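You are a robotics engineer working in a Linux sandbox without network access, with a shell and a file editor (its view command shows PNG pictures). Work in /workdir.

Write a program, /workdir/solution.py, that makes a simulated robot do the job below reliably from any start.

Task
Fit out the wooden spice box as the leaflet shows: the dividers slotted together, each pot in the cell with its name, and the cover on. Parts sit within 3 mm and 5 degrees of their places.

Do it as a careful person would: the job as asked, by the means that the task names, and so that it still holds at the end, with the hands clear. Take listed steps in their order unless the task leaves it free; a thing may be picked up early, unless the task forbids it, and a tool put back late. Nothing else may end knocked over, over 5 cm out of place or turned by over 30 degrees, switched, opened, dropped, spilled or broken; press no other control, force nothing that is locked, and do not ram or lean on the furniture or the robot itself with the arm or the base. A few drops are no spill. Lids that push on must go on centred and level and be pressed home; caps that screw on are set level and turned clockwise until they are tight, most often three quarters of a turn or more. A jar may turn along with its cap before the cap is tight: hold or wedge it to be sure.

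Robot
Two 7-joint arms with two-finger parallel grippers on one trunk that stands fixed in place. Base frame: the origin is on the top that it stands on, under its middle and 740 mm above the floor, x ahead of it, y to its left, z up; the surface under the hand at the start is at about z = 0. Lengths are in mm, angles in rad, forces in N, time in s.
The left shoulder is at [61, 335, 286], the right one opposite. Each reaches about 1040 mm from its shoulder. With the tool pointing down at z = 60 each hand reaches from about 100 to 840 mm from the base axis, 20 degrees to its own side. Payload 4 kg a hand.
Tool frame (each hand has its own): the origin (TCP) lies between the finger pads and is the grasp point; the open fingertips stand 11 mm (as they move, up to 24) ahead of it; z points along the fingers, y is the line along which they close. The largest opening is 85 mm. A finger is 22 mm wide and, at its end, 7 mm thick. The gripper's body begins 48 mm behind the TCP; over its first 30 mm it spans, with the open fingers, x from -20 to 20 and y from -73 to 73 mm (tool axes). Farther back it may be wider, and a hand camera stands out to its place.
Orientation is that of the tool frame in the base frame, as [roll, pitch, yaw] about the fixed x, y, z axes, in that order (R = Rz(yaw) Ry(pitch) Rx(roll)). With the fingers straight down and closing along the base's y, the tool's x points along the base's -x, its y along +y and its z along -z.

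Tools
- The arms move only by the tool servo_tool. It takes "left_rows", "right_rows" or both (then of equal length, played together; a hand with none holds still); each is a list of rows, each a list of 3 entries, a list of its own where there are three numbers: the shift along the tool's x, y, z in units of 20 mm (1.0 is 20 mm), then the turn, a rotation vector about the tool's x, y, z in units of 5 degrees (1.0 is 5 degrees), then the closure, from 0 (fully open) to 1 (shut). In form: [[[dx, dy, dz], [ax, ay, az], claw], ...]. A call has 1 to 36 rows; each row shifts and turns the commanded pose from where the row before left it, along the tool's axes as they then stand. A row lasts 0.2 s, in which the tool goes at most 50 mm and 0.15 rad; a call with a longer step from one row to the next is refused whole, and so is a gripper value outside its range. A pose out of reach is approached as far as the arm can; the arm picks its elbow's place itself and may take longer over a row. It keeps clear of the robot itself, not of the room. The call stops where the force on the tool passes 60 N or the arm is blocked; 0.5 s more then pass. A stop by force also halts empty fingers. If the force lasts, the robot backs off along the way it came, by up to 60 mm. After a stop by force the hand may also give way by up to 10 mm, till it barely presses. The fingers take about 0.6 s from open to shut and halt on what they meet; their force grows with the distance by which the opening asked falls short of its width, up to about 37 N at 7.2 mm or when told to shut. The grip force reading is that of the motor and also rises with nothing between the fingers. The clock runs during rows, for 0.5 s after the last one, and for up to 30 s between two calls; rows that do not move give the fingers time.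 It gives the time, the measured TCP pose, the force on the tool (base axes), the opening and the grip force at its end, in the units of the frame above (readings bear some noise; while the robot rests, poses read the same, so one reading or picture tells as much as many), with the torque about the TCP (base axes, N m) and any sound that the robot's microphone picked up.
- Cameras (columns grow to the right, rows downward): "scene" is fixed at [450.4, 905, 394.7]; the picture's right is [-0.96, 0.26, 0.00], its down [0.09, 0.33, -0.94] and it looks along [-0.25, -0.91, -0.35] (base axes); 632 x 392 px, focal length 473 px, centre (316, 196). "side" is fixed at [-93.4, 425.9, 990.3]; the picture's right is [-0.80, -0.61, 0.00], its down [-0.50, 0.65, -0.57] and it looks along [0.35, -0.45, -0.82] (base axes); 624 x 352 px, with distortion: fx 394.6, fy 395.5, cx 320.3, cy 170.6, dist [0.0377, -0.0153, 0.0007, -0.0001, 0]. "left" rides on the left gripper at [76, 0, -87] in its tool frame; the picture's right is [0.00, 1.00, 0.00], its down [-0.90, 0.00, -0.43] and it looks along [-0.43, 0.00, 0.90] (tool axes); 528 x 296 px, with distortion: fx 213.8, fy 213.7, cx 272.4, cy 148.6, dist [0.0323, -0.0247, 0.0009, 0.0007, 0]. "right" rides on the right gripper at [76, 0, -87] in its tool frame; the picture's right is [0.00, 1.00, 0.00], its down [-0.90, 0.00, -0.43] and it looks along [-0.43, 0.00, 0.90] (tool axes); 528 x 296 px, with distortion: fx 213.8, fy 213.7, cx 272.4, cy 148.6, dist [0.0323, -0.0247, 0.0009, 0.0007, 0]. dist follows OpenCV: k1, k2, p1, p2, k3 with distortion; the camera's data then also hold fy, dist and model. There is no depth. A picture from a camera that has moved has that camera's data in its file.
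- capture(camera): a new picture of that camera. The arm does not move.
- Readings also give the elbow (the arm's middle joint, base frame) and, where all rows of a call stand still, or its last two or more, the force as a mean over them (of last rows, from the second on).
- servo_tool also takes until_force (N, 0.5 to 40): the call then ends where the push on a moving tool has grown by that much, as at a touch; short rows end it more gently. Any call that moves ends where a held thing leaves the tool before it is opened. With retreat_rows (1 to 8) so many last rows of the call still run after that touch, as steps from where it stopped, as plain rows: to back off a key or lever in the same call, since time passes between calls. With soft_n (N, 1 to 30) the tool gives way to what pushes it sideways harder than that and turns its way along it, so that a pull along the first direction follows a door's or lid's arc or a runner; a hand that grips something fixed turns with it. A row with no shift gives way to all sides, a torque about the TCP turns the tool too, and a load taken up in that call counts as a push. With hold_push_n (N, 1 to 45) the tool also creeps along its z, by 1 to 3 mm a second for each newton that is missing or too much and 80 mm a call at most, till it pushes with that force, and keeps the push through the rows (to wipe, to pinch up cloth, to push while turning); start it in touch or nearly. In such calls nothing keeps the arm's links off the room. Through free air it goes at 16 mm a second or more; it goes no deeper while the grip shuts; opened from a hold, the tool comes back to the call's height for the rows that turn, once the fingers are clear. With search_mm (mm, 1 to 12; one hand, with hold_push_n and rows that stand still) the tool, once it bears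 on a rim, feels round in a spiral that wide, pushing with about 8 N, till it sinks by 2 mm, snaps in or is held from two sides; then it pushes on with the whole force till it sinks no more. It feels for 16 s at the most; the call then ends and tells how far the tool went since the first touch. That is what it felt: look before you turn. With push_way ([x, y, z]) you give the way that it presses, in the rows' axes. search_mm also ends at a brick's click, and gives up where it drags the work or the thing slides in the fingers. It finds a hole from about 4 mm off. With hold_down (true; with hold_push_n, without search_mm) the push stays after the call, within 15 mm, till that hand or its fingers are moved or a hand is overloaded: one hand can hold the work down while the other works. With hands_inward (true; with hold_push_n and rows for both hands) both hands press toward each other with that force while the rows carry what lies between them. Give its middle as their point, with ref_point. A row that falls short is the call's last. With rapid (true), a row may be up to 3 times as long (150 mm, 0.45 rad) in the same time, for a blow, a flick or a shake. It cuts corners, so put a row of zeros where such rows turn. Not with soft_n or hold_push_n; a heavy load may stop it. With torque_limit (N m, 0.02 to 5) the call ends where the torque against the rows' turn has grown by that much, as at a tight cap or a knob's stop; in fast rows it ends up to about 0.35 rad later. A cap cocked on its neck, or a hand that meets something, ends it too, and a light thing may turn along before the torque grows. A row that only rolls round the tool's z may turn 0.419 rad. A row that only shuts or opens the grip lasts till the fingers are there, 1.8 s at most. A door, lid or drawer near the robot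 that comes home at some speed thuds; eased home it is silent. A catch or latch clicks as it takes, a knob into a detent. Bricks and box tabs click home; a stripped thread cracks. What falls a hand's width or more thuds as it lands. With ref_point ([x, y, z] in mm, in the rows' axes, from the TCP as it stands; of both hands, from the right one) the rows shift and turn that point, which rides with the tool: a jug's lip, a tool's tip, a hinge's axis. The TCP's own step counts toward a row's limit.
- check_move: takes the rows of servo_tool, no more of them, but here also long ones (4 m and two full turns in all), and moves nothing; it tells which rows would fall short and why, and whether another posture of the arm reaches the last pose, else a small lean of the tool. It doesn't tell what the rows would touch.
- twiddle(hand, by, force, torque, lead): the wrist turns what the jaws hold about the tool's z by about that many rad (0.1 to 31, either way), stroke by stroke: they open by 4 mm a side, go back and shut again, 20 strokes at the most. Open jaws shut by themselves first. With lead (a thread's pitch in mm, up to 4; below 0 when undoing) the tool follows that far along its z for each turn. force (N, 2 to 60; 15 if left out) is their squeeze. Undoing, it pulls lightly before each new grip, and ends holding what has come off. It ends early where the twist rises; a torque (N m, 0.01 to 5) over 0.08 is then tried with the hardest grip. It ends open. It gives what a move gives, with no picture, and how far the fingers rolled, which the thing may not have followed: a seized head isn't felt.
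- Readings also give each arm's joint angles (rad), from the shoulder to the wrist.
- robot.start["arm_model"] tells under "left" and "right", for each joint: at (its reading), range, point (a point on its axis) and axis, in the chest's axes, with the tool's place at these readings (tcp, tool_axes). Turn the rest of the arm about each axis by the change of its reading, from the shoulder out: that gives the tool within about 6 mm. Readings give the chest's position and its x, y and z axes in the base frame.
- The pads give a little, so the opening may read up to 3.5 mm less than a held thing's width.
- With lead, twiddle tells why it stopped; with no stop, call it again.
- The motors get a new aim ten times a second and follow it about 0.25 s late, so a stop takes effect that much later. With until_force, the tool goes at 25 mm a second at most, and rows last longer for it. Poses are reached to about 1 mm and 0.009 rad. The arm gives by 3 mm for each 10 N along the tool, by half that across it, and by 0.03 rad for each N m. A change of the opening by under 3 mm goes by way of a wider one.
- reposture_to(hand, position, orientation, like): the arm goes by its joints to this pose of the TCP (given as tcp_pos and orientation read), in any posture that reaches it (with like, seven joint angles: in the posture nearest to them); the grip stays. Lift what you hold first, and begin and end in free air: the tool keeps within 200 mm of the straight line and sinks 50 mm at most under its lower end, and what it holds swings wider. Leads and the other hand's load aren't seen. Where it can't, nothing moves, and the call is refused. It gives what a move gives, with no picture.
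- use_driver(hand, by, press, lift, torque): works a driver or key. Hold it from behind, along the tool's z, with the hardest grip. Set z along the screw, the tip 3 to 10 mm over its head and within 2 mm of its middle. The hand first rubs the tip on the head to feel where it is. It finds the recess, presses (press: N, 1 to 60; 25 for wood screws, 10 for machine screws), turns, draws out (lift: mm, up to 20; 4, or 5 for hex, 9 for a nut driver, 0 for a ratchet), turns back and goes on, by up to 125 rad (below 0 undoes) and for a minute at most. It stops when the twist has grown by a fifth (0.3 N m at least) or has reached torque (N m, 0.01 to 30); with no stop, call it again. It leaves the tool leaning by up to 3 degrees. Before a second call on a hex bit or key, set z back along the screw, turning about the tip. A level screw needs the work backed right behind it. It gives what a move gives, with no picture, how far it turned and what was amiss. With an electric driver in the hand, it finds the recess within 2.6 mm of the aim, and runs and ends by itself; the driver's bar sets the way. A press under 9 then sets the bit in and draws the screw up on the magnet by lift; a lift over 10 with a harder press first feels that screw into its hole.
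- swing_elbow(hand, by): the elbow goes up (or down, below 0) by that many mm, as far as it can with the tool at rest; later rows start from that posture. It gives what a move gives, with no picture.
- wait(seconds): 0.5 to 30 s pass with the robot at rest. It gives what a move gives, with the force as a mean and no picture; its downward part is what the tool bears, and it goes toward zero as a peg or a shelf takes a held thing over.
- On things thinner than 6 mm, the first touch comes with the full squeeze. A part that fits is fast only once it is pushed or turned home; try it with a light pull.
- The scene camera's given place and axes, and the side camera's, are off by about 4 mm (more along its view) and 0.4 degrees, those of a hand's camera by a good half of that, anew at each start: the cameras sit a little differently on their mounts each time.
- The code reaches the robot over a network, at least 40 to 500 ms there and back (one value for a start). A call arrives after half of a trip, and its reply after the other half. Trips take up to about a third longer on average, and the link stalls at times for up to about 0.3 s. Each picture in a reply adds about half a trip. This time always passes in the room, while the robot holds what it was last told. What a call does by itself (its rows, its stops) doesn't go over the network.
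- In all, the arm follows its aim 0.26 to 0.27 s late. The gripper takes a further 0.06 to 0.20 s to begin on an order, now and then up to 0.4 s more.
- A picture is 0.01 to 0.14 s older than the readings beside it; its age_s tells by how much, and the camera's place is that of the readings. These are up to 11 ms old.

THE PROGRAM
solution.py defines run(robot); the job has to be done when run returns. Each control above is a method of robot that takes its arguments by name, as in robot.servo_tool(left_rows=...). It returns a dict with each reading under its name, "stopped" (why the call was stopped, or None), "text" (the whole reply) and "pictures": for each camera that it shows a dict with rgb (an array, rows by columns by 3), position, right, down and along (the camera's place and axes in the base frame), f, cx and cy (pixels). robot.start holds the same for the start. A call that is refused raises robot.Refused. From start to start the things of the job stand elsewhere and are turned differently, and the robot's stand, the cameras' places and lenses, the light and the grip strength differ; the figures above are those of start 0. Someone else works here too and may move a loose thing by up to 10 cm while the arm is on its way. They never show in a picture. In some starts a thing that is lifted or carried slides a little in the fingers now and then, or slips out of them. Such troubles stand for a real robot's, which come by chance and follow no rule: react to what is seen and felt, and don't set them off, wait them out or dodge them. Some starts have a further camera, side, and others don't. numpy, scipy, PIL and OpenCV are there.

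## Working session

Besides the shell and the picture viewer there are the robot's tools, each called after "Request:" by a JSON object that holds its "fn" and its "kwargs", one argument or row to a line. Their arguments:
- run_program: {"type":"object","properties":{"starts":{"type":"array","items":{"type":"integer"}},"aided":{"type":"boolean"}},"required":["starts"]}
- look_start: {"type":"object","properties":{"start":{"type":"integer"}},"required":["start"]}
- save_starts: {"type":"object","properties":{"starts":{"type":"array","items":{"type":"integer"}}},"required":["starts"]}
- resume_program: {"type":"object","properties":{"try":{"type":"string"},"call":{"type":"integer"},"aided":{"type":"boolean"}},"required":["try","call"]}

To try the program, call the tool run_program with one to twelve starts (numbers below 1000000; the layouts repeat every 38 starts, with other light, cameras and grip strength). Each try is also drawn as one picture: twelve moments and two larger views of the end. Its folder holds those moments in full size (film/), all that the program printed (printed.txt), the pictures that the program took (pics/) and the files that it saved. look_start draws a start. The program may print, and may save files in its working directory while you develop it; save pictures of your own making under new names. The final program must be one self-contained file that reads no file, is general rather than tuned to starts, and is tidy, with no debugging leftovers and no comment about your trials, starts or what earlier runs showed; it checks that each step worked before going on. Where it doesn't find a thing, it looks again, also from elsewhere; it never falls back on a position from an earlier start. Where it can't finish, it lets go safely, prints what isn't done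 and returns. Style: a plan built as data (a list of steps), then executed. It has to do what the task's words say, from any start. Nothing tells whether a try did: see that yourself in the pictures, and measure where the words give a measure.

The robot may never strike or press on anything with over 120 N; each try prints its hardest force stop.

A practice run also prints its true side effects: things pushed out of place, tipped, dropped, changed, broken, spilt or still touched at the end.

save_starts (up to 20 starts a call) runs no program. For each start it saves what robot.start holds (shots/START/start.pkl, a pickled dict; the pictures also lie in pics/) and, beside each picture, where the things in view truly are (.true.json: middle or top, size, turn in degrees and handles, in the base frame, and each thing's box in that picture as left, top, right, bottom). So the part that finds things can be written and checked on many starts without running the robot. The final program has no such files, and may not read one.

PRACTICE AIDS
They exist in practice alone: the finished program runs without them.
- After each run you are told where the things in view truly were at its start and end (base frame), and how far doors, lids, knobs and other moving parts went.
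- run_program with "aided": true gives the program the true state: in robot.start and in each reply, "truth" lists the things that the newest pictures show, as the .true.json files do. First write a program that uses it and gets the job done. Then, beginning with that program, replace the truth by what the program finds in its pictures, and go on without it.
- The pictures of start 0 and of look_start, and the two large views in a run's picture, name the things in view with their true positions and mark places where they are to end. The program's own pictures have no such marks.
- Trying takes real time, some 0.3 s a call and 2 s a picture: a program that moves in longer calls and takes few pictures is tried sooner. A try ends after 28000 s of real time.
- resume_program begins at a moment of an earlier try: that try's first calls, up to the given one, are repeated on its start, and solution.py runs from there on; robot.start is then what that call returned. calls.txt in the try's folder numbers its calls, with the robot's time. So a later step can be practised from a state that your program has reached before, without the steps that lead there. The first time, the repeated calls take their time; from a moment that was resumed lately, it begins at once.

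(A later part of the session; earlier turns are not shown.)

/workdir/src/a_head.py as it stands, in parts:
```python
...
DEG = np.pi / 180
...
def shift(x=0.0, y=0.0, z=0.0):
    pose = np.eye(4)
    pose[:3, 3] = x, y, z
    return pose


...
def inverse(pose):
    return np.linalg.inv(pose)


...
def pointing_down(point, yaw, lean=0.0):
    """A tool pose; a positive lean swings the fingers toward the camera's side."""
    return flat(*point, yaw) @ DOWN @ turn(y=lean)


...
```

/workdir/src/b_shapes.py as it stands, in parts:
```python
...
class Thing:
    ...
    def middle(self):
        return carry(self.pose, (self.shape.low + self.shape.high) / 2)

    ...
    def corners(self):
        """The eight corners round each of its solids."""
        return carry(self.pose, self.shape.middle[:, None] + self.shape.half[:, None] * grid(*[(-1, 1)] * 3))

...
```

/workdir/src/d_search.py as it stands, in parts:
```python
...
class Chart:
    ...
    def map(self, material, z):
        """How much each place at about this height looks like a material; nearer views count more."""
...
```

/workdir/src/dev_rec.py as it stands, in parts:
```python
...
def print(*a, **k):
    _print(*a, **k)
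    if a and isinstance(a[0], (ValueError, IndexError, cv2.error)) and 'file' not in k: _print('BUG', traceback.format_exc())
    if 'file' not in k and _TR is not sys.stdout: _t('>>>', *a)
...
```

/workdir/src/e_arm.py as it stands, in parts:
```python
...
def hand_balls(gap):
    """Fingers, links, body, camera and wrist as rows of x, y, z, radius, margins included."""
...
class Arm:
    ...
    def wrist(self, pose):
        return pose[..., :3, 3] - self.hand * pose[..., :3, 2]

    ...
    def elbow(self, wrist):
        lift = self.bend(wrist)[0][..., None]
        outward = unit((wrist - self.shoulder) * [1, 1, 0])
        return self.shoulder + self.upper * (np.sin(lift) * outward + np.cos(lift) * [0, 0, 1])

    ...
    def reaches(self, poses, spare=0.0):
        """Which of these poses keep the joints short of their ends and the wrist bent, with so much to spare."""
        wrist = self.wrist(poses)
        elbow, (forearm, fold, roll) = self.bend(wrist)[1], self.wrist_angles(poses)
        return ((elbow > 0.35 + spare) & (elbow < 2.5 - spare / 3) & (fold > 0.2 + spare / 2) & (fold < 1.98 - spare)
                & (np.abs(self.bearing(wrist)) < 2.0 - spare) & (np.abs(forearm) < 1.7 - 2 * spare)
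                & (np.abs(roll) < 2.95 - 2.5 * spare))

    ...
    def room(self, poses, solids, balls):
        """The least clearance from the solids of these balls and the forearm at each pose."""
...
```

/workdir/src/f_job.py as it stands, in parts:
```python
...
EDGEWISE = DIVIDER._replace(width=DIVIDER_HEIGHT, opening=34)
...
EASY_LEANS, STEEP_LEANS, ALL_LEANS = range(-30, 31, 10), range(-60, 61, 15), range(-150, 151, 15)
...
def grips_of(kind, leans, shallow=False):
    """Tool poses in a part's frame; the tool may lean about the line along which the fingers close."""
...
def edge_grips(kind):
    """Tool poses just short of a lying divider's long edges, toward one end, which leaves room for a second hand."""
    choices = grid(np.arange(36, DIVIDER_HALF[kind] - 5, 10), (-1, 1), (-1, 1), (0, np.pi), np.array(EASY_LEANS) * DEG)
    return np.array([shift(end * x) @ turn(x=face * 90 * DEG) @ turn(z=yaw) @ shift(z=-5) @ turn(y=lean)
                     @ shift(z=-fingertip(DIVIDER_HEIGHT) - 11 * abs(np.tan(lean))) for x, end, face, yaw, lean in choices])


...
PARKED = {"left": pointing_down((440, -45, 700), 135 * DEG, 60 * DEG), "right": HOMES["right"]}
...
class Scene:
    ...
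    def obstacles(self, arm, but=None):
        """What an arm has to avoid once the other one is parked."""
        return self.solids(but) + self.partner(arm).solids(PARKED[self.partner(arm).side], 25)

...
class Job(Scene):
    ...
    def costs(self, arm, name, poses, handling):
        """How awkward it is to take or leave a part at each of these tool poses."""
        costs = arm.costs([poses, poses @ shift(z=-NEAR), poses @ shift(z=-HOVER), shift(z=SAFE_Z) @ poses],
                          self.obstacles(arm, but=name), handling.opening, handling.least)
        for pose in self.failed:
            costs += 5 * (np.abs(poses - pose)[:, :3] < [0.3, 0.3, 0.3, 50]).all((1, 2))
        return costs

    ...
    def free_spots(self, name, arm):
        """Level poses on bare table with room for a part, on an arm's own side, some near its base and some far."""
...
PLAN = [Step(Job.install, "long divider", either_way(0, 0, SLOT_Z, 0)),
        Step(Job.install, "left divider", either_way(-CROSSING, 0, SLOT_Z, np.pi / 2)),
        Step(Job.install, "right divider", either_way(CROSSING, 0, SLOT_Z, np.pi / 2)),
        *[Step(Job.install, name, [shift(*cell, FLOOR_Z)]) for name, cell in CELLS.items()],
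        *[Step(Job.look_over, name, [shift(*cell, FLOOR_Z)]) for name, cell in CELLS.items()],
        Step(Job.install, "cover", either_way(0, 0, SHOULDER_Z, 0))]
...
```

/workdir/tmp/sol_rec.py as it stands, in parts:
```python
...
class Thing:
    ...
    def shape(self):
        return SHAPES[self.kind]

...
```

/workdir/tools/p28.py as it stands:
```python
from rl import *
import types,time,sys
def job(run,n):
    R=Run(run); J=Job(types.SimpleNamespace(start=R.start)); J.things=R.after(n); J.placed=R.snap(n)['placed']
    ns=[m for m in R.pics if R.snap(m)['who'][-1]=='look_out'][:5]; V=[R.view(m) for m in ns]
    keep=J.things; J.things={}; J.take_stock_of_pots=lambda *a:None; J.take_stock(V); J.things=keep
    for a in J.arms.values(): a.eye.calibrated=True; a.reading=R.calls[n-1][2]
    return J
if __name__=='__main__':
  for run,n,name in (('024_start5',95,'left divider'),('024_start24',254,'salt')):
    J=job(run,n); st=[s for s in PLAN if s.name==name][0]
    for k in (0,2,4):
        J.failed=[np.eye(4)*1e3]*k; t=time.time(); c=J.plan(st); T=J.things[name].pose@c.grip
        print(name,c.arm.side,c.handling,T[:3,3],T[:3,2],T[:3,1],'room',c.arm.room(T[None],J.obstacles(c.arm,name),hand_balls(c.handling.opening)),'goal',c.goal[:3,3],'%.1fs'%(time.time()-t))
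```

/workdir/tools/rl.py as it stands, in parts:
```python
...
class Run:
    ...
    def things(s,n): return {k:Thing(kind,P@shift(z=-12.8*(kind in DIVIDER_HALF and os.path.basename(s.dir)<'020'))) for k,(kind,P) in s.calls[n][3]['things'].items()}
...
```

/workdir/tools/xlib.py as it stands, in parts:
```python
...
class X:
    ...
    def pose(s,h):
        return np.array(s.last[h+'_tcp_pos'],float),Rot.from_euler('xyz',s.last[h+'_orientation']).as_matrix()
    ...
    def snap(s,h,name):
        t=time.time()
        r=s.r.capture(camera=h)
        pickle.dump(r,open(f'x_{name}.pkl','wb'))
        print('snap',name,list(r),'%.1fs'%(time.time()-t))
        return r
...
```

Request:
{"fn": "run_program", "kwargs": {
  "starts": [1,4,8,10,13,15,19,21,23,25,28,30],
  "aided": true
}}

```text
start 1: the program ran to its end; ended at 1216 s after 620 calls; force stops 0; side effects: none; picture: runs/027_start1/film.png
truly, at the start (base frame, mm): wooden spice box middle [307.0, -130.0, 19.0], turned -142.0 degrees; long divider middle [415.0, 350.0, 25.0], turned -90.0 degrees; short divider middle [367.0, 350.0, 25.0], turned -90.0 degrees; short divider middle [463.0, 350.0, 25.0], turned -90.0 degrees; turmeric pot middle [548.0, -483.0, 24.0], turned -106.0 degrees; chilli pot middle [255.0, -313.0, 24.0], turned 96.0 degrees; cardamom pot middle [268.0, -392.0, 24.0], turned 79.0 degrees; salt pot middle [364.0, -549.0, 30.0], turned -74.0 degrees; mustard pot middle [286.0, -521.0, 24.0], turned -165.0 degrees; cumin pot middle [479.0, -320.0, 36.0], turned -156.0 degrees; glazed cover middle [261.0, 149.0, 37.0], turned -32.0 degrees; spice box leaflet middle [651.0, -120.0, 133.0], turned -89.0 degrees; jar board middle [415.0, -400.0, 6.0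], turned -90.0 degrees; divider board middle [415.0, 230.0, 11.0], turned -90.0 degrees
truly, at the end (base frame, mm): wooden spice box middle [307.0, -131.0, 19.0], turned -142.0 degrees; long divider middle [307.0, -131.0, 21.0], turned 37.0 degrees; short divider middle [283.0, -150.0, 21.0], turned -52.0 degrees; short divider middle [332.0, -111.0, 21.0], turned 128.0 degrees; turmeric pot middle [548.0, -483.0, 24.0], turned -106.0 degrees; chilli pot middle [255.0, -313.0, 24.0], turned 96.0 degrees; cardamom pot middle [268.0, -392.0, 24.0], turned 79.0 degrees; salt pot middle [364.0, -549.0, 30.0], turned -74.0 degrees; mustard pot middle [286.0, -521.0, 24.0], turned -165.0 degrees; cumin pot middle [479.0, -320.0, 36.0], turned -156.0 degrees; glazed cover middle [261.0, 149.0, 37.0], turned -32.0 degrees; jar board middle [415.0, -400.0, 6.0], turned -90.0 degrees
TEST DROP long divider
the long divider is not between the fingers
the right hand didn't get the long divider
the right hand didn't get the long divider
Done: install the long divider
TEST DROP left divider
the left divider is not between the fingers
the left divider doesn't go in
the left divider doesn't go in
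Done: install the left divider
TEST DROP right divider
the right divider is not between the fingers
Done: install the right divider
clock 1216 calls 620 cpu 102

start 4: the program ran to its end; ended at 552 s after 277 calls; force stops 0; side effects: none; picture: runs/027_start4/film.png
truly, at the start (base frame, mm): wooden spice box middle [442.0, -300.0, 19.0], turned 141.0 degrees; long divider middle [187.0, 117.0, 25.0], turned -45.0 degrees; short divider middle [153.0, 83.0, 25.0], turned -45.0 degrees; short divider middle [221.0, 151.0, 25.0], turned -45.0 degrees; turmeric pot middle [794.0, -560.0, 24.0], turned -6.0 degrees; chilli pot middle [600.0, -489.0, 25.0], turned 129.0 degrees; cardamom pot middle [627.0, -246.0, 25.0], turned -135.0 degrees; salt pot middle [877.0, -493.0, 24.0], turned -50.0 degrees; mustard pot middle [537.0, -480.0, 24.0], turned -3.0 degrees; cumin pot middle [573.0, -186.0, 24.0], turned 15.0 degrees; glazed cover middle [302.0, -130.0, 40.0], turned 42.0 degrees; divider board middle [272.0, 32.0, 11.0], turned -45.0 degrees; spice box leaflet middle [627.0, -19.0, 133.0], turned -44.0 degrees; jar board middle [718.0, -407.0, 6.0], turned -44.0 degrees
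truly, at the end (base frame, mm): wooden spice box middle [441.0, -299.0, 19.0], turned 141.0 degrees; long divider middle [441.0, -299.0, 21.0], turned 141.0 degrees; short divider middle [467.0, -319.0, 21.0], turned -129.0 degrees; short divider middle [416.0, -279.0, 21.0], turned -129.0 degrees; turmeric pot middle [794.0, -560.0, 24.0], turned -6.0 degrees; chilli pot middle [600.0, -489.0, 25.0], turned 129.0 degrees; cardamom pot middle [627.0, -246.0, 25.0], turned -135.0 degrees; salt pot middle [877.0, -493.0, 24.0], turned -50.0 degrees; mustard pot middle [537.0, -480.0, 24.0], turned -3.0 degrees; cumin pot middle [573.0, -186.0, 24.0], turned 15.0 degrees; glazed cover middle [302.0, -129.0, 40.0], turned 42.0 degrees
TEST DROP long divider
the long divider is not between the fingers
Done: install the long divider
TEST DROP left divider
the left divider is not between the fingers
the left divider is not between the fingers
the left divider is not between the fingers
Done: install the left divider
TEST DROP right divider
the right divider is not between the fingers
Done: install the right divider
clock 552 calls 277 cpu 61

start 8: the program ran to its end; ended at 944 s after 498 calls; force stops 0; side effects: none; picture: runs/027_start8/film.png
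truly, at the start (base frame, mm): wooden spice box middle [399.0, -279.0, 19.0], turned -45.0 degrees; long divider middle [122.0, 114.0, 25.0], turned -47.0 degrees; short divider middle [87.0, 81.0, 25.0], turned -47.0 degrees; short divider middle [157.0, 147.0, 25.0], turned -47.0 degrees; turmeric pot middle [524.0, -244.0, 24.0], turned 127.0 degrees; chilli pot middle [706.0, -488.0, 36.0], turned -144.0 degrees; cardamom pot middle [722.0, -295.0, 24.0], turned 62.0 degrees; salt pot middle [448.0, -463.0, 24.0], turned -60.0 degrees; mustard pot middle [696.0, -632.0, 24.0], turned -155.0 degrees; cumin pot middle [678.0, -385.0, 36.0], turned -25.0 degrees; glazed cover middle [251.0, -76.0, 42.0], turned 147.0 degrees; spice box leaflet middle [546.0, 1.0, 133.0], turned -43.0 degrees; divider board middle [204.0, 27.0, 11.0], turned -47.0 degrees
truly, at the end (base frame, mm): wooden spice box middle [399.0, -279.0, 19.0], turned -45.0 degrees; long divider middle [399.0, -279.0, 21.0], turned -45.0 degrees; short divider middle [509.0, -755.0, 2.0], turned 131.0 degrees; short divider middle [377.0, -257.0, 21.0], turned 44.0 degrees; turmeric pot middle [524.0, -244.0, 24.0], turned 127.0 degrees; chilli pot middle [706.0, -488.0, 36.0], turned -144.0 degrees; cardamom pot middle [722.0, -295.0, 24.0], turned 62.0 degrees; salt pot middle [448.0, -463.0, 24.0], turned -60.0 degrees; mustard pot middle [696.0, -632.0, 24.0], turned -155.0 degrees; cumin pot middle [678.0, -385.0, 36.0], turned -25.0 degrees; glazed cover middle [251.0, -76.0, 42.0], turned 147.0 degrees
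TEST DROP long divider
the long divider is not between the fingers
Done: install the long divider
TEST DROP left divider
the left divider is not between the fingers
Done: install the left divider
TEST DROP right divider
the right divider is not between the fingers
the right divider can't be handed over
the right divider is not between the fingers
the right divider can't be handed over
the right divider can't be handed over
the right divider can't be handed over
the right divider can't be handed over
the left camera doesn't get to see the right divider
the right divider can't be handed over
the right divider can't be handed over
the right divider can't be handed over
the right divider can't be handed over
the right divider can't be handed over
the right divider can't be handed over
the right divider can't be handed over
the left camera doesn't get to see the right divider
Not done: install the right divider
clock 944 calls 498 cpu 75

start 10: the program ran to its end; ended at 433 s after 234 calls; force stops 0; side effects: none; picture: runs/027_start10/film.png
truly, at the start (base frame, mm): wooden spice box middle [326.0, -93.0, 19.0], turned -18.0 degrees; long divider middle [365.0, 400.0, 25.0], turned -90.0 degrees; short divider middle [317.0, 400.0, 25.0], turned -90.0 degrees; short divider middle [413.0, 400.0, 25.0], turned -90.0 degrees; turmeric pot middle [230.0, -313.0, 24.0], turned 124.0 degrees; chilli pot middle [222.0, -399.0, 24.0], turned -18.0 degrees; cardamom pot middle [496.0, -316.0, 24.0], turned 88.0 degrees; salt pot middle [402.0, -262.0, 36.0], turned -106.0 degrees; mustard pot middle [375.0, -516.0, 24.0], turned -95.0 degrees; cumin pot middle [494.0, -392.0, 24.0], turned 98.0 degrees; glazed cover middle [212.0, 191.0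, 36.0], turned 102.0 degrees; spice box leaflet middle [577.0, -3.0, 133.0], turned -91.0 degrees; jar board middle [365.0, -350.0, 6.0], turned -90.0 degrees; divider board middle [365.0, 280.0, 11.0], turned -90.0 degrees
truly, at the end (base frame, mm): wooden spice box middle [327.0, -93.0, 19.0], turned -18.0 degrees; long divider middle [327.0, -93.0, 21.0], turned 162.0 degrees; short divider middle [357.0, -103.0, 21.0], turned 72.0 degrees; short divider middle [297.0, -83.0, 21.0], turned 72.0 degrees; turmeric pot middle [230.0, -313.0, 24.0], turned 124.0 degrees; chilli pot middle [222.0, -399.0, 24.0], turned -18.0 degrees; cardamom pot middle [496.0, -316.0, 24.0], turned 88.0 degrees; salt pot middle [402.0, -262.0, 36.0], turned -106.0 degrees; mustard pot middle [375.0, -516.0, 24.0], turned -95.0 degrees; cumin pot middle [494.0, -392.0, 24.0], turned 98.0 degrees; glazed cover middle [212.0, 191.0, 36.0], turned 102.0 degrees
TEST DROP long divider
the long divider is not between the fingers
Done: install the long divider
TEST DROP left divider
the left divider is not between the fingers
Done: install the left divider
TEST DROP right divider
the right divider is not between the fingers
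Done: install the right divider
clock 432 calls 234 cpu 41

start 13: the program ran to its end; ended at 558 s after 281 calls; force stops 0; side effects: none; picture: runs/027_start13/film.png
truly, at the start (base frame, mm): wooden spice box middle [185.0, -80.0, 19.0], turned -90.0 degrees; long divider middle [271.0, 395.0, 25.0], turned -89.0 degrees; short divider middle [223.0, 394.0, 25.0], turned -89.0 degrees; short divider middle [319.0, 396.0, 25.0], turned -89.0 degrees; turmeric pot middle [208.0, -241.0, 36.0], turned -126.0 degrees; chilli pot middle [404.0, -313.0, 24.0], turned 0.0 degrees; cardamom pot middle [340.0, -141.0, 24.0], turned -43.0 degrees; salt pot middle [196.0, -526.0, 25.0], turned 1.0 degrees; mustard pot middle [378.0, -437.0, 24.0], turned 46.0 degrees; cumin pot middle [120.0, -419.0, 24.0], turned 96.0 degrees; glazed cover middle [100.0, 153.0, 36.0], turned -173.0 degrees; spice box leaflet middle [492.0, -25.0, 133.0], turned -88.0 degrees; jar board middle [265.0, -350.0, 6.0], turned -90.0 degrees
truly, at the end (base frame, mm): wooden spice box middle [185.0, -80.0, 19.0], turned -90.0 degrees; long divider middle [185.0, -80.0, 21.0], turned 90.0 degrees; short divider middle [185.0, -112.0, 21.0], turned 0.0 degrees; short divider middle [185.0, -48.0, 21.0], turned -180.0 degrees; turmeric pot middle [208.0, -241.0, 36.0], turned -126.0 degrees; chilli pot middle [404.0, -313.0, 24.0], turned 0.0 degrees; cardamom pot middle [340.0, -141.0, 24.0], turned -43.0 degrees; salt pot middle [196.0, -526.0, 25.0], turned 1.0 degrees; mustard pot middle [378.0, -437.0, 24.0], turned 46.0 degrees; cumin pot middle [120.0, -419.0, 24.0], turned 96.0 degrees; glazed cover middle [100.0, 153.0, 36.0], turned -173.0 degrees
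TEST DROP long divider
the long divider is not between the fingers
Done: install the long divider
TEST DROP left divider
the left divider is not between the fingers
Done: install the left divider
the right divider has moved
TEST DROP right divider
the right divider is not between the fingers
Done: install the right divider
clock 558 calls 281 cpu 54

start 15: the program ran to its end; ended at 572 s after 251 calls; force stops 0; side effects: none; picture: runs/027_start15/film.png
truly, at the start (base frame, mm): wooden spice box middle [367.0, -138.0, 19.0], turned 19.0 degrees; long divider middle [401.0, 338.0, 25.0], turned -87.0 degrees; short divider middle [353.0, 336.0, 25.0], turned -87.0 degrees; short divider middle [449.0, 340.0, 25.0], turned -87.0 degrees; turmeric pot middle [254.0, -308.0, 24.0], turned 68.0 degrees; chilli pot middle [522.0, -395.0, 30.0], turned -167.0 degrees; cardamom pot middle [277.0, -386.0, 24.0], turned -81.0 degrees; salt pot middle [280.0, -491.0, 24.0], turned 40.0 degrees; mustard pot middle [402.0, -380.0, 36.0], turned -62.0 degrees; cumin pot middle [553.0, -474.0, 24.0], turned -23.0 degrees; glazed cover middle [365.0, 121.0, 42.0], turned 91.0 degrees; spice box leaflet middle [616.0, -44.0, 133.0], turned -91.0 degrees; jar board middle [415.0, -400.0, 6.0], turned -90.0 degrees; divider board middle [407.0, 218.0, 11.0], turned -87.0 degrees
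truly, at the end (base frame, mm): wooden spice box middle [367.0, -138.0, 19.0], turned 19.0 degrees; long divider middle [367.0, -138.0, 21.0], turned 19.0 degrees; short divider middle [336.0, -148.0, 21.0], turned -71.0 degrees; short divider middle [397.0, -128.0, 21.0], turned -71.0 degrees; turmeric pot middle [254.0, -308.0, 24.0], turned 68.0 degrees; chilli pot middle [522.0, -395.0, 30.0], turned -167.0 degrees; cardamom pot middle [277.0, -386.0, 24.0], turned -81.0 degrees; salt pot middle [280.0, -491.0, 24.0], turned 40.0 degrees; mustard pot middle [402.0, -380.0, 36.0], turned -62.0 degrees; cumin pot middle [553.0, -474.0, 24.0], turned -23.0 degrees; glazed cover middle [366.0, 121.0, 42.0], turned 90.0 degrees; jar board middle [415.0, -400.0, 6.0], turned -90.0 degrees
TEST DROP long divider
the long divider is not between the fingers
Done: install the long divider
TEST DROP left divider
the left divider is not between the fingers
Done: install the left divider
TEST DROP right divider
the right divider is not between the fingers
Done: install the right divider
clock 572 calls 251 cpu 47

start 19: the program ran to its end; ended at 656 s after 289 calls; force stops 0; side effects: none; picture: runs/027_start19/film.png
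truly, at the start (base frame, mm): wooden spice box middle [185.0, 20.0, 19.0], turned -90.0 degrees; long divider middle [273.0, 488.0, 25.0], turned -93.0 degrees; short divider middle [225.0, 491.0, 25.0], turned -93.0 degrees; short divider middle [320.0, 485.0, 25.0], turned -93.0 degrees; turmeric pot middle [269.0, -404.0, 28.0], turned -5.0 degrees; chilli pot middle [250.0, -298.0, 36.0], turned 1.0 degrees; cardamom pot middle [189.0, -420.0, 24.0], turned -105.0 degrees; salt pot middle [331.0, -56.0, 24.0], turned 0.0 degrees; mustard pot middle [223.0, -134.0, 36.0], turned -98.0 degrees; cumin pot middle [112.0, -235.0, 24.0], turned -132.0 degrees; glazed cover middle [411.0, 446.0, 36.0], turned -94.0 degrees; spice box leaflet middle [487.0, 59.0, 133.0], turned -89.0 degrees; jar board middle [265.0, -250.0, 6.0], turned -90.0 degrees; divider board middle [266.0, 368.0, 11.0], turned -93.0 degrees
truly, at the end (base frame, mm): wooden spice box middle [184.0, 20.0, 19.0], turned -90.0 degrees; long divider middle [184.0, 20.0, 21.0], turned 90.0 degrees; short divider middle [184.0, 52.0, 21.0], turned -1.0 degrees; short divider middle [184.0, -13.0, 21.0], turned 180.0 degrees; turmeric pot middle [269.0, -404.0, 28.0], turned -5.0 degrees; chilli pot middle [250.0, -298.0, 36.0], turned 1.0 degrees; cardamom pot middle [189.0, -420.0, 24.0], turned -105.0 degrees; salt pot middle [331.0, -56.0, 24.0], turned 0.0 degrees; mustard pot middle [223.0, -134.0, 36.0], turned -98.0 degrees; cumin pot middle [112.0, -235.0, 24.0], turned -132.0 degrees; glazed cover middle [411.0, 446.0, 36.0], turned -94.0 degrees
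TEST DROP long divider
the long divider is not between the fingers
the long divider is not between the fingers
Done: install the long divider
TEST DROP left divider
the left divider is not between the fingers
Done: install the left divider
the right divider is not between the fingers
TEST DROP right divider
the right divider is not between the fingers
Done: install the right divider
clock 656 calls 289 cpu 53

start 21: the program ran to its end; ended at 437 s after 213 calls; force stops 0; side effects: none; picture: runs/027_start21/film.png
truly, at the start (base frame, mm): wooden spice box middle [292.0, -115.0, 19.0], turned 178.0 degrees; long divider middle [372.0, 386.0, 25.0], turned -91.0 degrees; short divider middle [324.0, 387.0, 25.0], turned -91.0 degrees; short divider middle [420.0, 385.0, 25.0], turned -91.0 degrees; turmeric pot middle [284.0, -502.0, 24.0], turned -147.0 degrees; chilli pot middle [425.0, -458.0, 36.0], turned 84.0 degrees; cardamom pot middle [492.0, -355.0, 24.0], turned -115.0 degrees; salt pot middle [334.0, -393.0, 36.0], turned -67.0 degrees; mustard pot middle [445.0, -277.0, 36.0], turned 172.0 degrees; cumin pot middle [237.0, -305.0, 24.0], turned 139.0 degrees; glazed cover middle [346.0, 195.0, 42.0], turned 5.0 degrees; spice box leaflet middle [580.0, 19.0, 133.0], turned -87.0 degrees; jar board middle [365.0, -350.0, 6.0], turned -90.0 degrees; divider board middle [370.0, 266.0, 11.0], turned -91.0 degrees
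truly, at the end (base frame, mm): wooden spice box middle [292.0, -114.0, 19.0], turned 179.0 degrees; long divider middle [293.0, -114.0, 21.0], turned 179.0 degrees; short divider middle [325.0, -115.0, 21.0], turned 89.0 degrees; short divider middle [261.0, -114.0, 21.0], turned 89.0 degrees; turmeric pot middle [284.0, -502.0, 24.0], turned -147.0 degrees; chilli pot middle [425.0, -458.0, 36.0], turned 84.0 degrees; cardamom pot middle [492.0, -355.0, 24.0], turned -115.0 degrees; salt pot middle [334.0, -393.0, 36.0], turned -67.0 degrees; mustard pot middle [445.0, -277.0, 36.0], turned 172.0 degrees; cumin pot middle [237.0, -305.0, 24.0], turned 139.0 degrees; glazed cover middle [346.0, 195.0, 42.0], turned 5.0 degrees
TEST DROP long divider
the long divider is not between the fingers
Done: install the long divider
TEST DROP left divider
the left divider is not between the fingers
Done: install the left divider
TEST DROP right divider
the right divider is not between the fingers
Done: install the right divider
clock 437 calls 213 cpu 43

start 23: the program ran to its end; ended at 490 s after 261 calls; force stops 0; side effects: none; picture: runs/027_start23/film.png
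truly, at the start (base frame, mm): wooden spice box middle [268.0, -141.0, 19.0], turned -33.0 degrees; long divider middle [409.0, 351.0, 25.0], turned -92.0 degrees; short divider middle [362.0, 353.0, 25.0], turned -92.0 degrees; short divider middle [457.0, 350.0, 25.0], turned -92.0 degrees; turmeric pot middle [466.0, -114.0, 24.0], turned 126.0 degrees; chilli pot middle [304.0, -533.0, 24.0], turned 168.0 degrees; cardamom pot middle [552.0, -514.0, 24.0], turned 146.0 degrees; salt pot middle [304.0, -443.0, 29.0], turned 78.0 degrees; mustard pot middle [400.0, -563.0, 24.0], turned -77.0 degrees; cumin pot middle [296.0, -361.0, 24.0], turned -98.0 degrees; glazed cover middle [253.0, 156.0, 37.0], turned 149.0 degrees; jar board middle [415.0, -400.0, 6.0], turned -90.0 degrees; spice box leaflet middle [633.0, -27.0, 133.0], turned -85.0 degrees; divider board middle [406.0, 231.0, 11.0], turned -92.0 degrees
truly, at the end (base frame, mm): wooden spice box middle [269.0, -141.0, 19.0], turned -33.0 degrees; long divider middle [269.0, -141.0, 21.0], turned -33.0 degrees; short divider middle [296.0, -158.0, 21.0], turned 57.0 degrees; short divider middle [242.0, -122.0, 21.0], turned -123.0 degrees; turmeric pot middle [466.0, -114.0, 24.0], turned 126.0 degrees; chilli pot middle [304.0, -533.0, 24.0], turned 168.0 degrees; cardamom pot middle [552.0, -514.0, 24.0], turned 146.0 degrees; salt pot middle [304.0, -443.0, 29.0], turned 78.0 degrees; mustard pot middle [400.0, -563.0, 24.0], turned -77.0 degrees; cumin pot middle [296.0, -361.0, 24.0], turned -98.0 degrees; glazed cover middle [253.0, 156.0, 37.0], turned 150.0 degrees; jar board middle [415.0, -400.0, 6.0], turned -90.0 degrees
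TEST DROP long divider
the long divider is not between the fingers
Done: install the long divider
the left divider is not between the fingers
TEST DROP left divider
the left divider is not between the fingers
Done: install the left divider
TEST DROP right divider
the right divider is not between the fingers
Done: install the right divider
clock 490 calls 261 cpu 63

start 25: the program ran to its end; ended at 347 s after 191 calls; force stops 0; side effects: none; picture: runs/027_start25/film.png
truly, at the start (base frame, mm): wooden spice box middle [339.0, -138.0, 19.0], turned -94.0 degrees; long divider middle [417.0, 341.0, 25.0], turned -89.0 degrees; short divider middle [369.0, 340.0, 25.0], turned -89.0 degrees; short divider middle [465.0, 342.0, 25.0], turned -89.0 degrees; turmeric pot middle [270.0, -464.0, 24.0], turned -154.0 degrees; chilli pot middle [492.0, -477.0, 36.0], turned -159.0 degrees; cardamom pot middle [362.0, -488.0, 36.0], turned 37.0 degrees; salt pot middle [292.0, -346.0, 24.0], turned 145.0 degrees; mustard pot middle [484.0, -208.0, 24.0], turned -152.0 degrees; cumin pot middle [512.0, -570.0, 30.0], turned -70.0 degrees; glazed cover middle [262.0, 171.0, 36.0], turned 103.0 degrees; spice box leaflet middle [631.0, -127.0, 133.0], turned -90.0 degrees; divider board middle [419.0, 221.0, 11.0], turned -89.0 degrees
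truly, at the end (base frame, mm): wooden spice box middle [339.0, -138.0, 19.0], turned -94.0 degrees; long divider middle [339.0, -138.0, 21.0], turned 86.0 degrees; short divider middle [337.0, -170.0, 21.0], turned -4.0 degrees; short divider middle [342.0, -107.0, 21.0], turned 176.0 degrees; turmeric pot middle [270.0, -464.0, 24.0], turned -154.0 degrees; chilli pot middle [492.0, -477.0, 36.0], turned -159.0 degrees; cardamom pot middle [362.0, -488.0, 36.0], turned 37.0 degrees; salt pot middle [292.0, -346.0, 24.0], turned 145.0 degrees; mustard pot middle [484.0, -208.0, 24.0], turned -152.0 degrees; cumin pot middle [512.0, -570.0, 30.0], turned -70.0 degrees; glazed cover middle [262.0, 171.0, 36.0], turned 103.0 degrees; jar board middle [421.0, -426.0, 6.0], turned -88.0 degrees
TEST DROP long divider
the long divider is not between the fingers
Done: install the long divider
TEST DROP left divider
the left divider is not between the fingers
Done: install the left divider
TEST DROP right divider
the right divider is not between the fingers
Done: install the right divider
clock 347 calls 191 cpu 40

start 28: the program ran to its end; ended at 644 s after 350 calls; force stops 0; side effects: none; picture: runs/027_start28/film.png
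truly, at the start (base frame, mm): wooden spice box middle [349.0, -120.0, 19.0], turned 168.0 degrees; long divider middle [411.0, 348.0, 25.0], turned -95.0 degrees; short divider middle [363.0, 353.0, 25.0], turned -95.0 degrees; short divider middle [459.0, 344.0, 25.0], turned -95.0 degrees; turmeric pot middle [443.0, -366.0, 36.0], turned 119.0 degrees; chilli pot middle [343.0, -514.0, 36.0], turned -157.0 degrees; cardamom pot middle [544.0, -381.0, 24.0], turned 112.0 degrees; salt pot middle [252.0, -303.0, 24.0], turned 7.0 degrees; mustard pot middle [424.0, -522.0, 36.0], turned 105.0 degrees; cumin pot middle [306.0, -410.0, 30.0], turned -24.0 degrees; glazed cover middle [209.0, 122.0, 36.0], turned 173.0 degrees; spice box leaflet middle [627.0, -28.0, 133.0], turned -92.0 degrees; jar board middle [413.0, -406.0, 6.0], turned -91.0 degrees; divider board middle [400.0, 229.0, 11.0], turned -95.0 degrees
truly, at the end (base frame, mm): wooden spice box middle [348.0, -120.0, 19.0], turned 168.0 degrees; long divider middle [348.0, -120.0, 21.0], turned -12.0 degrees; short divider middle [316.0, -114.0, 21.0], turned 78.0 degrees; short divider middle [379.0, -127.0, 21.0], turned -102.0 degrees; turmeric pot middle [443.0, -366.0, 36.0], turned 119.0 degrees; chilli pot middle [343.0, -514.0, 36.0], turned -157.0 degrees; cardamom pot middle [544.0, -381.0, 24.0], turned 112.0 degrees; salt pot middle [252.0, -303.0, 24.0], turned 7.0 degrees; mustard pot middle [424.0, -522.0, 36.0], turned 105.0 degrees; cumin pot middle [306.0, -410.0, 30.0], turned -24.0 degrees; glazed cover middle [209.0, 122.0, 36.0], turned 173.0 degrees; jar board middle [413.0, -406.0, 6.0], turned -91.0 degrees
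TEST DROP long divider
the long divider is not between the fingers
Done: install the long divider
TEST DROP left divider
the left divider is not between the fingers
the left divider is not between the fingers
the left divider is not between the fingers
the left divider is not between the fingers
Done: install the left divider
TEST DROP right divider
the right divider is not between the fingers
the right hand didn't get the right divider
the right divider is not between the fingers
Done: install the right divider
clock 644 calls 350 cpu 75

start 30: the program ran to its end; ended at 504 s after 224 calls; force stops 0; side effects: none; picture: runs/027_start30/film.png
truly, at the start (base frame, mm): wooden spice box middle [491.0, -221.0, 19.0], turned 140.0 degrees; long divider middle [117.0, 117.0, 25.0], turned -45.0 degrees; short divider middle [83.0, 83.0, 25.0], turned -45.0 degrees; short divider middle [151.0, 151.0, 25.0], turned -45.0 degrees; turmeric pot middle [755.0, -443.0, 36.0], turned -26.0 degrees; chilli pot middle [713.0, -569.0, 30.0], turned -145.0 degrees; cardamom pot middle [552.0, -500.0, 24.0], turned -60.0 degrees; salt pot middle [423.0, -331.0, 24.0], turned -157.0 degrees; mustard pot middle [647.0, -486.0, 36.0], turned -45.0 degrees; cumin pot middle [313.0, -233.0, 24.0], turned -37.0 degrees; glazed cover middle [207.0, -100.0, 41.0], turned 57.0 degrees; spice box leaflet middle [580.0, -34.0, 133.0], turned -45.0 degrees; jar board middle [644.0, -426.0, 6.0], turned -44.0 degrees
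truly, at the end (base frame, mm): wooden spice box middle [492.0, -220.0, 19.0], turned 140.0 degrees; long divider middle [492.0, -220.0, 21.0], turned 139.0 degrees; short divider middle [468.0, -199.0, 21.0], turned -130.0 degrees; short divider middle [516.0, -240.0, 21.0], turned 50.0 degrees; turmeric pot middle [755.0, -443.0, 36.0], turned -26.0 degrees; chilli pot middle [713.0, -569.0, 30.0], turned -145.0 degrees; cardamom pot middle [552.0, -500.0, 24.0], turned -60.0 degrees; salt pot middle [423.0, -331.0, 24.0], turned -157.0 degrees; mustard pot middle [647.0, -486.0, 36.0], turned -45.0 degrees; cumin pot middle [313.0, -233.0, 24.0], turned -37.0 degrees; glazed cover middle [207.0, -100.0, 41.0], turned 57.0 degrees
TEST DROP long divider
the long divider is not between the fingers
Done: install the long divider
TEST DROP left divider
the left divider is not between the fingers
Done: install the left divider
TEST DROP right divider
the right divider is not between the fingers
Done: install the right divider
clock 504 calls 224 cpu 44
```

```bash
cd /workdir; cat > tools/sm.sh <<'EOF'
# sm.sh RUN FROM_PATTERN [LINES] : summary of the decisions
cd /workdir; grep -E "plan |>>>|search |hand_over [dT]|drag>step|straddle|take>|set_aside>step|line_up (h|[0-9])|lower [TF]|check_hold g" runs/$1/trace.txt | sed -E 's/ J \[[^]]*\]//; s/  +/ /g; s/\([0-9.]+s\)//; s/STOP.*/STOP/; s/ F \[[^]]*\]//' | sed -n "/$2/,\$p" | head -${3:-60} | cut -c1-${W:-130}
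EOF
bash tools/sm.sh 027_start8 "TEST DROP right" 75
```

```text
>>> TEST DROP right divider
>>> the right divider is not between the fingers
 search right divider at [ 386.4 -266.4] True [ 352.2 -230.5 36.7 33.5 90. ] 
 plan right divider right open 34 least 0 tool [ 397.3 -200.7 68. ] lean 4 
#211 404s install>pick_up>straddle r[12] [ 398.7 -198.6 60.7] gap 34.0 STOP
#212 405s pick_up>take>set_opening r[1] [ 398.8 -197.9 61.6] gap 25.9 
 ! hand_over Trouble the right divider can't be handed over
>>> the right divider can't be handed over
 check_hold grip [ -57.5 -1.2 21.5 -0.2 126.6 -127.2] 
#222 427s recover>set_aside>step r[12] [ 504.1 -697.1 48.4] gap 25.9 
#223 431s recover>set_aside>step r[20] [ 503.8 -697.4 24.9] gap 25.9 STOP
 plan right divider right open 34 least 0 tool [ 503. -695.7 30.8] lean 4 
 plan right divider right open 34 least 0 tool [ 499.1 -694.2 30.8] lean 4 
#233 448s install>pick_up>straddle r[12] [ 498.2 -692. 23.8] gap 34.2 STOP
#234 449s pick_up>take>set_opening r[1] [ 500.6 -691.4 28.3] gap 0.0 STOP
>>> the right divider is not between the fingers
 search right divider at [ 459.4 -655.3] True [ 459. -668. 2.1 129. 90. ] 
 plan right divider right open 34 least 0 tool [ 494.1 -711.4 30.1] lean 0 
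#249 475s install>pick_up>straddle r[12] [ 494.8 -711.2 23.3] gap 34.0 STOP
#250 476s pick_up>take>set_opening r[1] [ 495.1 -711.2 24.1] gap 25.9 
 ! hand_over Trouble the right divider can't be handed over
>>> the right divider can't be handed over
 check_hold grip [-56.7 0.3 21.8 90.2 -0. -0.8] 
#259 492s recover>set_aside>step r[12] [ 449.2 -798.7 36.6] gap 25.9 
#260 495s recover>set_aside>step r[20] [ 449.2 -799.2 24.2] gap 25.9 STOP
 plan right divider right open 30 least 0 tool [ 448.6 -798.4 30.6] lean 1 
#270 511s install>pick_up>straddle r[12] [ 447.4 -797.3 23.6] gap 30.1 STOP
#271 513s pick_up>take>set_opening r[1] [ 447.6 -797.2 24. ] gap 26.0 
 ! hand_over Trouble the right divider can't be handed over
>>> the right divider can't be handed over
 check_hold grip [-55.1 -0.4 21. 90.1 -0.8 0.9] 
#281 532s recover>set_aside>step r[12] [ 399.5 -701.1 39.9] gap 26.0 
#282 536s recover>set_aside>step r[20] [ 398.9 -701.7 24.2] gap 26.0 STOP
 plan right divider right open 30 least 0 tool [ 399.9 -702.4 29.9] lean 1 
#294 554s install>pick_up>straddle r[12] [ 400.5 -703.2 23.7] gap 29.8 STOP
#295 555s pick_up>take>set_opening r[1] [ 400.1 -704. 24. ] gap 26.2 
 ! hand_over Trouble the right divider can't be handed over
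>>> the right divider can't be handed over
 check_hold grip [-56.1 0. 21.6 90. -0.4 -0.5] 
#305 573s recover>set_aside>step r[12] [ 330.9 -631.5 39.9] gap 26.2 
#306 577s recover>set_aside>step r[20] [ 330.2 -631.9 24. ] gap 26.2 STOP
 search right divider at [ 294.1 -589.1] True [ 294.2 -589.6 1.8 130.1 90. ] 
 plan right divider right open 30 least 0 tool [ 330.3 -632.3 29.6] lean 0 
#322 607s install>pick_up>straddle r[12] [ 329.6 -631.7 23.4] gap 30.1 STOP
#323 608s pick_up>take>set_opening r[1] [ 329.8 -631.7 23.8] gap 25.6 
 ! hand_over Trouble the right divider can't be handed over
>>> the right divider can't be handed over
>>> the left camera doesn't get to see the right divider
#329 620s recover>set_aside>step r[15] [ 547.4 -797.6 38.8] gap 25.6 
#330 623s recover>set_aside>step r[20] [ 546.7 -797.5 24. ] gap 25.6 STOP
 plan right divider right open 30 least 0 tool [ 547.1 -798.3 30.1] lean 0 
#339 635s install>pick_up>straddle r[12] [ 547.1 -798.1 23.6] gap 30.2 STOP
#340 637s pick_up>take>set_opening r[1] [ 547.1 -798.2 23.9] gap 25.9 
 ! hand_over Trouble the right divider can't be handed over
>>> the right divider can't be handed over
 check_hold grip [-55.9 0.4 21.1 90. -0.8 -0.6] 
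#350 659s recover>set_aside>step r[12] [275.2 283.4 39.2] gap 25.9 
#351 662s recover>set_aside>step r[20] [274.3 283.6 23.9] gap 25.9 STOP
 plan right divider right open 0 least 0 tool [262.6 228.4 31.5] lean 0 
#359 683s install>drag>step r[7] [241.3 237.7 27.7] gap 0.0 
 search right divider at [246. 236.2] True [247.8 236.7 2.1 85.4 90. ] 
 plan right divider right open 34 least 0 tool [252.4 292.4 30. ] lean 0 
#374 708s install>pick_up>straddle r[12] [253.1 294. 23.3] gap 33.8 STOP
#375 709s pick_up>take>set_opening r[1] [253.7 294.9 23.9] gap 26.1 
 ! hand_over Trouble the right divider can't be handed over
>>> the right divider can't be handed over
 check_hold grip [ -57.2 -0.2 20.9 0.6 -127.1 127.1] 
#384 730s recover>set_aside>step r[12] [ 450.4 -801.2 38.1] gap 26.1 
#385 734s recover>set_aside>step r[20] [ 451.2 -800.6 23.9] gap 26.1 STOP
 plan right divider right open 34 least 0 tool [ 450.3 -799.5 31.2] lean 0 
#395 750s install>pick_up>straddle r[12] [ 450. -800.8 23.3] gap 33.7 STOP
#396 751s pick_up>take>set_opening r[1] [ 450.5 -800.8 24. ] gap 26.0 
 ! hand_over Trouble the right divider can't be handed over
>>> the right divider can't be handed over
 check_hold grip [ -57.3 -0. 21.7 0.8 -126.7 127.1] 
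```

```bash
cd /workdir/tools && cat > p30.py <<'EOF'
from p28 import *
J=job('027_start8',210); R=Run('027_start8'); name='right divider'
m=min(k for k in R.pics if k>213); J.held=name; J.grip=R.snap(m)['grip']; J.origin=J.things[name].pose; J.handling=EDGEWISE; J.arm=J.arms['right']
taken=Thing('short',J.origin); level=shift(*-taken.middle[:2],-taken.corners[...,2].min())@taken.pose
for a in J.arms.values():
    S=np.array(J.free_spots(name,a))
    for k in range(0,len(S),24):
        G=S[k:k+24]@level@inverse(J.grip); c=[J.costs(b,name,G,EDGEWISE) for b in J.arms.values()]
        print(a.side,S[k,:2,3],'left %.1f right %.1f both %.1f'%(c[0].min(),c[1].min(),(c[0]+c[1]).min()))
C=J.table; im=(np.dstack([C.map('table',0),C.map('board',12),C.map('board',12)])*160).astype(np.uint8)
P=C.places[::6,::6]
for i in range(P.shape[0]):
  for j in range(P.shape[1]):
    G=np.array([pointing_down([*P[i,j],30],y*DEG) for y in range(0,360,45)])
    c=[np.isfinite(J.costs(b,name,G,EDGEWISE)).any() for b in J.arms.values()] if abs(P[i,j,1])<500 and P[i,j,0]<700 else (0,0)
    if c[0]: im[i*6:i*6+2,j*6:j*6+2]=(0,0,255)
    if c[1]: im[i*6:i*6+2,j*6+2:j*6+4]=(0,255,0)
cv2.imwrite('/workdir/tmp/o.png',cv2.resize(im[::-1,::-1],None,fx=2.5,fy=2.5,interpolation=0))
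EOF
python3 p30.py
```

```text
left [270. 228.] left inf right 0.9 both inf
left [ -90. -132.] left inf right inf both inf
left [   6. -180.] left 1.3 right inf both inf
left [ 150. -204.] left 1.0 right inf both inf
left [ 198. -300.] left 1.1 right inf both inf
left [ 222. -396.] left inf right inf both inf
right [ 294. -588.] left inf right 1.1 both inf
right [ 366. -660.] left inf right 0.9 both inf
right [ 462. -660.] left inf right 0.9 both inf
right [ 414. -756.] left inf right 0.9 both inf
right [ 510. -756.] left inf right 0.9 both inf
right [ 486. -852.] left inf right 1.1 both inf
```

View /workdir/tmp/o.png

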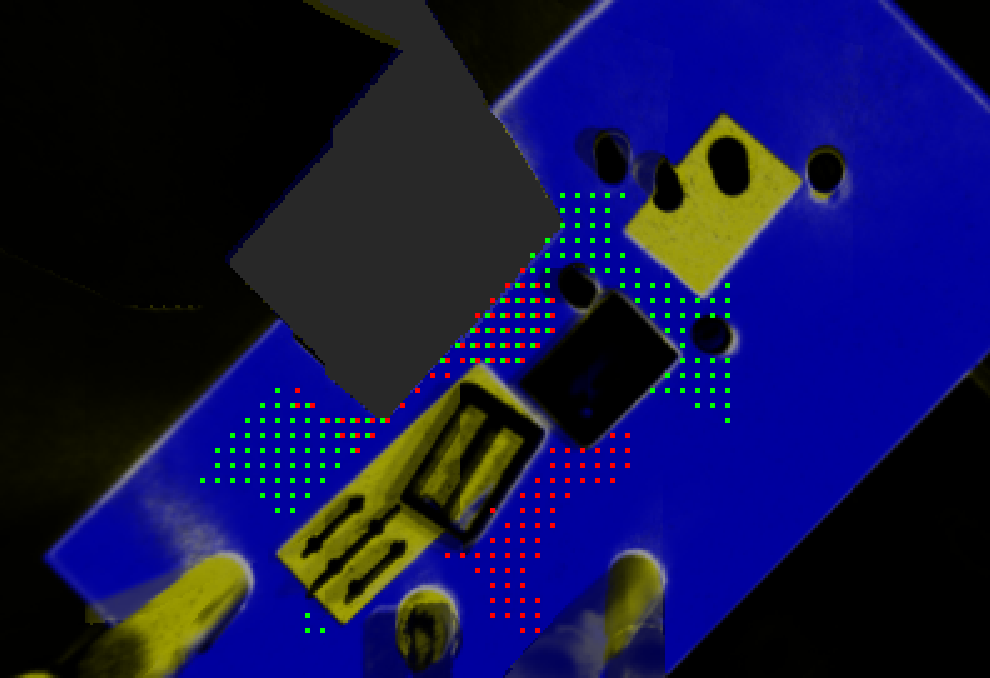

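```bash
cd /workdir/tools && cat > p31.py <<'EOF'
from p28 import *
J=job('027_start8',210); name='right divider'; a=J.arms['left']; st=[s for s in PLAN if s.name==name][0]
print(a.shoulder,a.upper,a.fore,a.hand, J.arms['right'].shoulder)
O=J.obstacles(a,name); print(len(O))
for lab,G in (('slot',np.concatenate([J.things['box'].pose@p@grips_of('short',EASY_LEANS) for p in st.places])),('edge',J.things[name].pose@edge_grips('short'))):
    S=(G,G@shift(z=-100),shift(z=85)@G); ok=np.all([a.reaches(p,.12) for p in S],0)
    Rm=np.array([np.min([a.room(p,[o],hand_balls(20)) for p in S],0) for o in O])[:,ok]
    print(lab,ok.sum(),np.sort(Rm.min(0))[::-1][:8],Rm.argmin(0)[np.argsort(-Rm.min(0))[:8]], np.sort(Rm[:-4].min(0))[::-1][:4])
b=J.arms['right']; P=PARKED['right']; print(b.elbow(b.wrist(P)),b.wrist(P))
b=J.arms['left']; P=PARKED['left']; print(b.elbow(b.wrist(P)),b.wrist(P))
EOF
python3 p31.py
```

```text
[ 59.9 330.1 285.7] 420.81456723835026 314.4948012288915 309.50008077543373 [  59.9 -329.9  285.7]
25
slot 4 [ 6.57  6.57 -3.53 -3.53] [13 13 13 13] [ 6.57  6.57 -3.53 -3.53]
edge 78 [16.11 16.11 15.17 15.17 14.36 14.36 14.07 14.07] [12 12 12 12 12 12 12 12] [17.21 17.21 16.11 16.11]
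[  90.24 -350.2   704.9 ] [ 350.  -524.   739.5]
[ 51.81 337.98 706.36] [250.47 144.53 854.75]
```

```bash
cd /workdir && bash tools/sm.sh 027_start1 "TEST DROP long" 100 | grep -v "^ lower F" | awk '!(/check_hold/ && ++c%3)' | head -70; grep -n "hand_over>" runs/027_start1/trace.txt | head -12 | sed -E 's/ J \[[^]]*\]//; s/  +/ /g' | cut -c1-130
```

```text
>>> TEST DROP long divider
>>> the long divider is not between the fingers
 search long divider at [314.4 -61.3] True [326.8 -42.3 38.2 74.4 90. ] 
 plan long divider left open 34 least 0 tool [ 304.7 -121.4 46.7] lean 5 
#75 170s install>pick_up>straddle l[12] [ 304.4 -125.2 35.1] gap 34.1 
#76 171s pick_up>take>set_opening l[1] [ 304.5 -125.3 35.4] gap 25.5 
 ! hand_over Trouble the right hand didn't get the long divider
>>> the right hand didn't get the long divider
#99 235s recover>set_aside>step l[12] [ 302.1 -128.9 52.6] gap 24.6 
#100 239s recover>set_aside>step l[20] [ 303. -127.7 35.6] gap 24.6 STOP
 plan long divider left open 34 least 0 tool [335.8 -9.9 75.2] lean 5 
#110 259s install>pick_up>straddle l[12] [336. -10.8 61.6] gap 34.4 
#111 260s pick_up>take>set_opening l[1] [336. -10.8 61.9] gap 25.6 
 check_hold grip [ 30.8 0.1 34. -89. -15.4 -15. ] 
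 ! hand_over Trouble the right hand didn't get the long divider
>>> the right hand didn't get the long divider
#131 316s recover>set_aside>step l[12] [478. 570.3 72.3] gap 25.2 
#132 321s recover>set_aside>step l[20] [478.8 569.9 44.1] gap 24.3 
 search long divider at [509.8 587.5] True [511. 585.7 2.5 34.3 90. ] 
 plan long divider left open 30 least 0 tool [582. 634.2 30.3] lean 0 
#148 358s install>pick_up>straddle l[12] [579.9 633.5 23.5] gap 30.7 STOP
#149 359s pick_up>take>set_opening l[1] [580.1 633.2 23.8] gap 25.6 
#160 384s hand_over>take>set_opening r[1] [418.5 -15.6 181.9] gap 3.9 
 hand_over done 
 check_hold grip [-18.5 -0. 20.3 -0.1 0. 0.1] 
 line_up height 32.7 err [ 0. -0.4 32.7 0.1 -0.2 0.1] 
 lower True 
>>> Done: install the long divider
 plan left divider left open 15 least 0 tool [463.9 334.1 45.2] lean 0 
 plan left divider left open 15 least 0 tool [462.4 333.3 45.2] lean 0 
#190 461s pick_up>take>set_opening l[1] [463.3 332.2 45.2] gap 4.2 
>>> TEST DROP left divider
>>> the left divider is not between the fingers
 search left divider at [364. 7.7] True [380.8 90.8 38.8 104. 90. ] 
 plan left divider left open 34 least 0 tool [394. 38.1 51.3] lean 0 
#208 500s install>pick_up>straddle l[12] [394.6 39.7 38.1] gap 33.9 
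#209 501s pick_up>take>set_opening l[1] [394.9 39.6 38.4] gap 25.4 
#222 532s hand_over>take>set_opening r[1] [416.5 108.8 186.2] gap 4.2 
 hand_over done 
 check_hold grip [-16.5 0. 19.6 0.5 -0. 180. ] 
 check_hold grip [-16.5 0.2 19.6 0.1 -0.1 179.8] 
 line_up height 33.0 err [-0.3 -0.2 33. 0.2 -0.1 0. ] 
 line_up height 32.2 err [ 0.5 0.2 32.2 0.2 0.1 0. ] 
 check_hold grip [-16.3 0.3 19.6 -0.1 -0.1 179.8] 
 line_up height 30.7 err [-0.4 0.2 30.7 0.2 0. 0.1] 
 line_up height 33.1 err [-0.4 0.3 33.1 -0.1 -0.1 0. ] 
 check_hold grip [-16.3 0.3 18.9 -2.5 -0.2 179.8] 
 line_up height 33.2 err [ 0.6 0.1 33.2 -0.1 0.1 -0.2] 
 check_hold grip [-16.3 0.4 18.9 -2.9 -0.2 179.7] 
 line_up height 32.9 err [-0.3 -0.4 32.9 0.2 -0.1 0.1] 
 line_up height 33.3 err [ 0. -0. 33.3 0.1 -0.3 0.2] 
 check_hold grip [-16.1 0.5 18.7 -2.8 -0.2 179.6] 
 check_hold grip [-16.2 0.6 18.5 -3.2 -0.2 179.5] 
 line_up height 32.8 err [-0.1 0.5 32.8 0.1 -0.2 0.3] 
 check_hold grip [-16.2 0.6 18.5 -3.6 -0.2 179.6] 
 line_up height 33.4 err [ 0.1 -0. 33.4 0. 0. 0.3] 
>>> the left divider doesn't go in
#347 734s recover>set_aside>step r[12] [ 618.1 -665.4 45. ] gap 4.2 
#348 738s recover>set_aside>step r[20] [ 618.1 -666.3 31.9] gap 4.2 STOP
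 plan left divider right open 15 least 0 tool [ 622.2 -669.6 35.2] lean 0 
#358 754s pick_up>take>set_opening r[1] [ 623.3 -669.6 35.2] gap 3.9 
 check_hold grip [ -19.4 0.1 21.4 1.5 -0.2 -180. ] 
 line_up height 32.8 err [ 0.4 -0.4 32.8 -0.2 0. -0.2] 
 check_hold grip [-19.2 0.3 21.5 -2.1 0.3 179.8] 
 line_up height 33.1 err [-0.4 -0. 33.1 0. 0.2 0.2] 
139:#82 195s hand_over>travel>go r[16] [418.6 35.5 254.5] F [ 0.3 0.4 -0.1] gap 28.1 
140:#83 195s PIC left install>hand_over>glance
141:#84 195s PIC right hand_over>check_hold>side_view
144:#85 198s install>hand_over>slide r[5] [420.7 86.1 205.1] F [-0.1 0.2 0.3] gap 28.1 
145:#86 200s install>hand_over>feel r[9] [421.1 107.5 185.9] F [ 0. -0.7 -0.4] gap 28.1 
146:#87 202s install>hand_over>set_opening r[1] [421.6 106.2 185.2] F [-0.1 -2.5 -0.1] gap 8.6 
147:#88 203s install>hand_over>set_opening r[1] [421. 107.8 186.4] F [0.4 1. 0.1] gap 28.0 
148:#89 205s install>hand_over>slide r[6] [421.2 36.1 257.1] F [0.5 0.3 0.4] gap 28.0 
185:#115 279s hand_over>travel>go r[16] [332.8 33.9 252.9] F [ 0.8 0. -0.3] gap 28.0 
186:#116 279s PIC left install>hand_over>glance
187:#117 279s PIC right hand_over>check_hold>side_view
190:#118 283s install>hand_over>slide r[5] [315.9 80. 201.2] F [-0.5 -0.4 -0.9] gap 28.0 
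```

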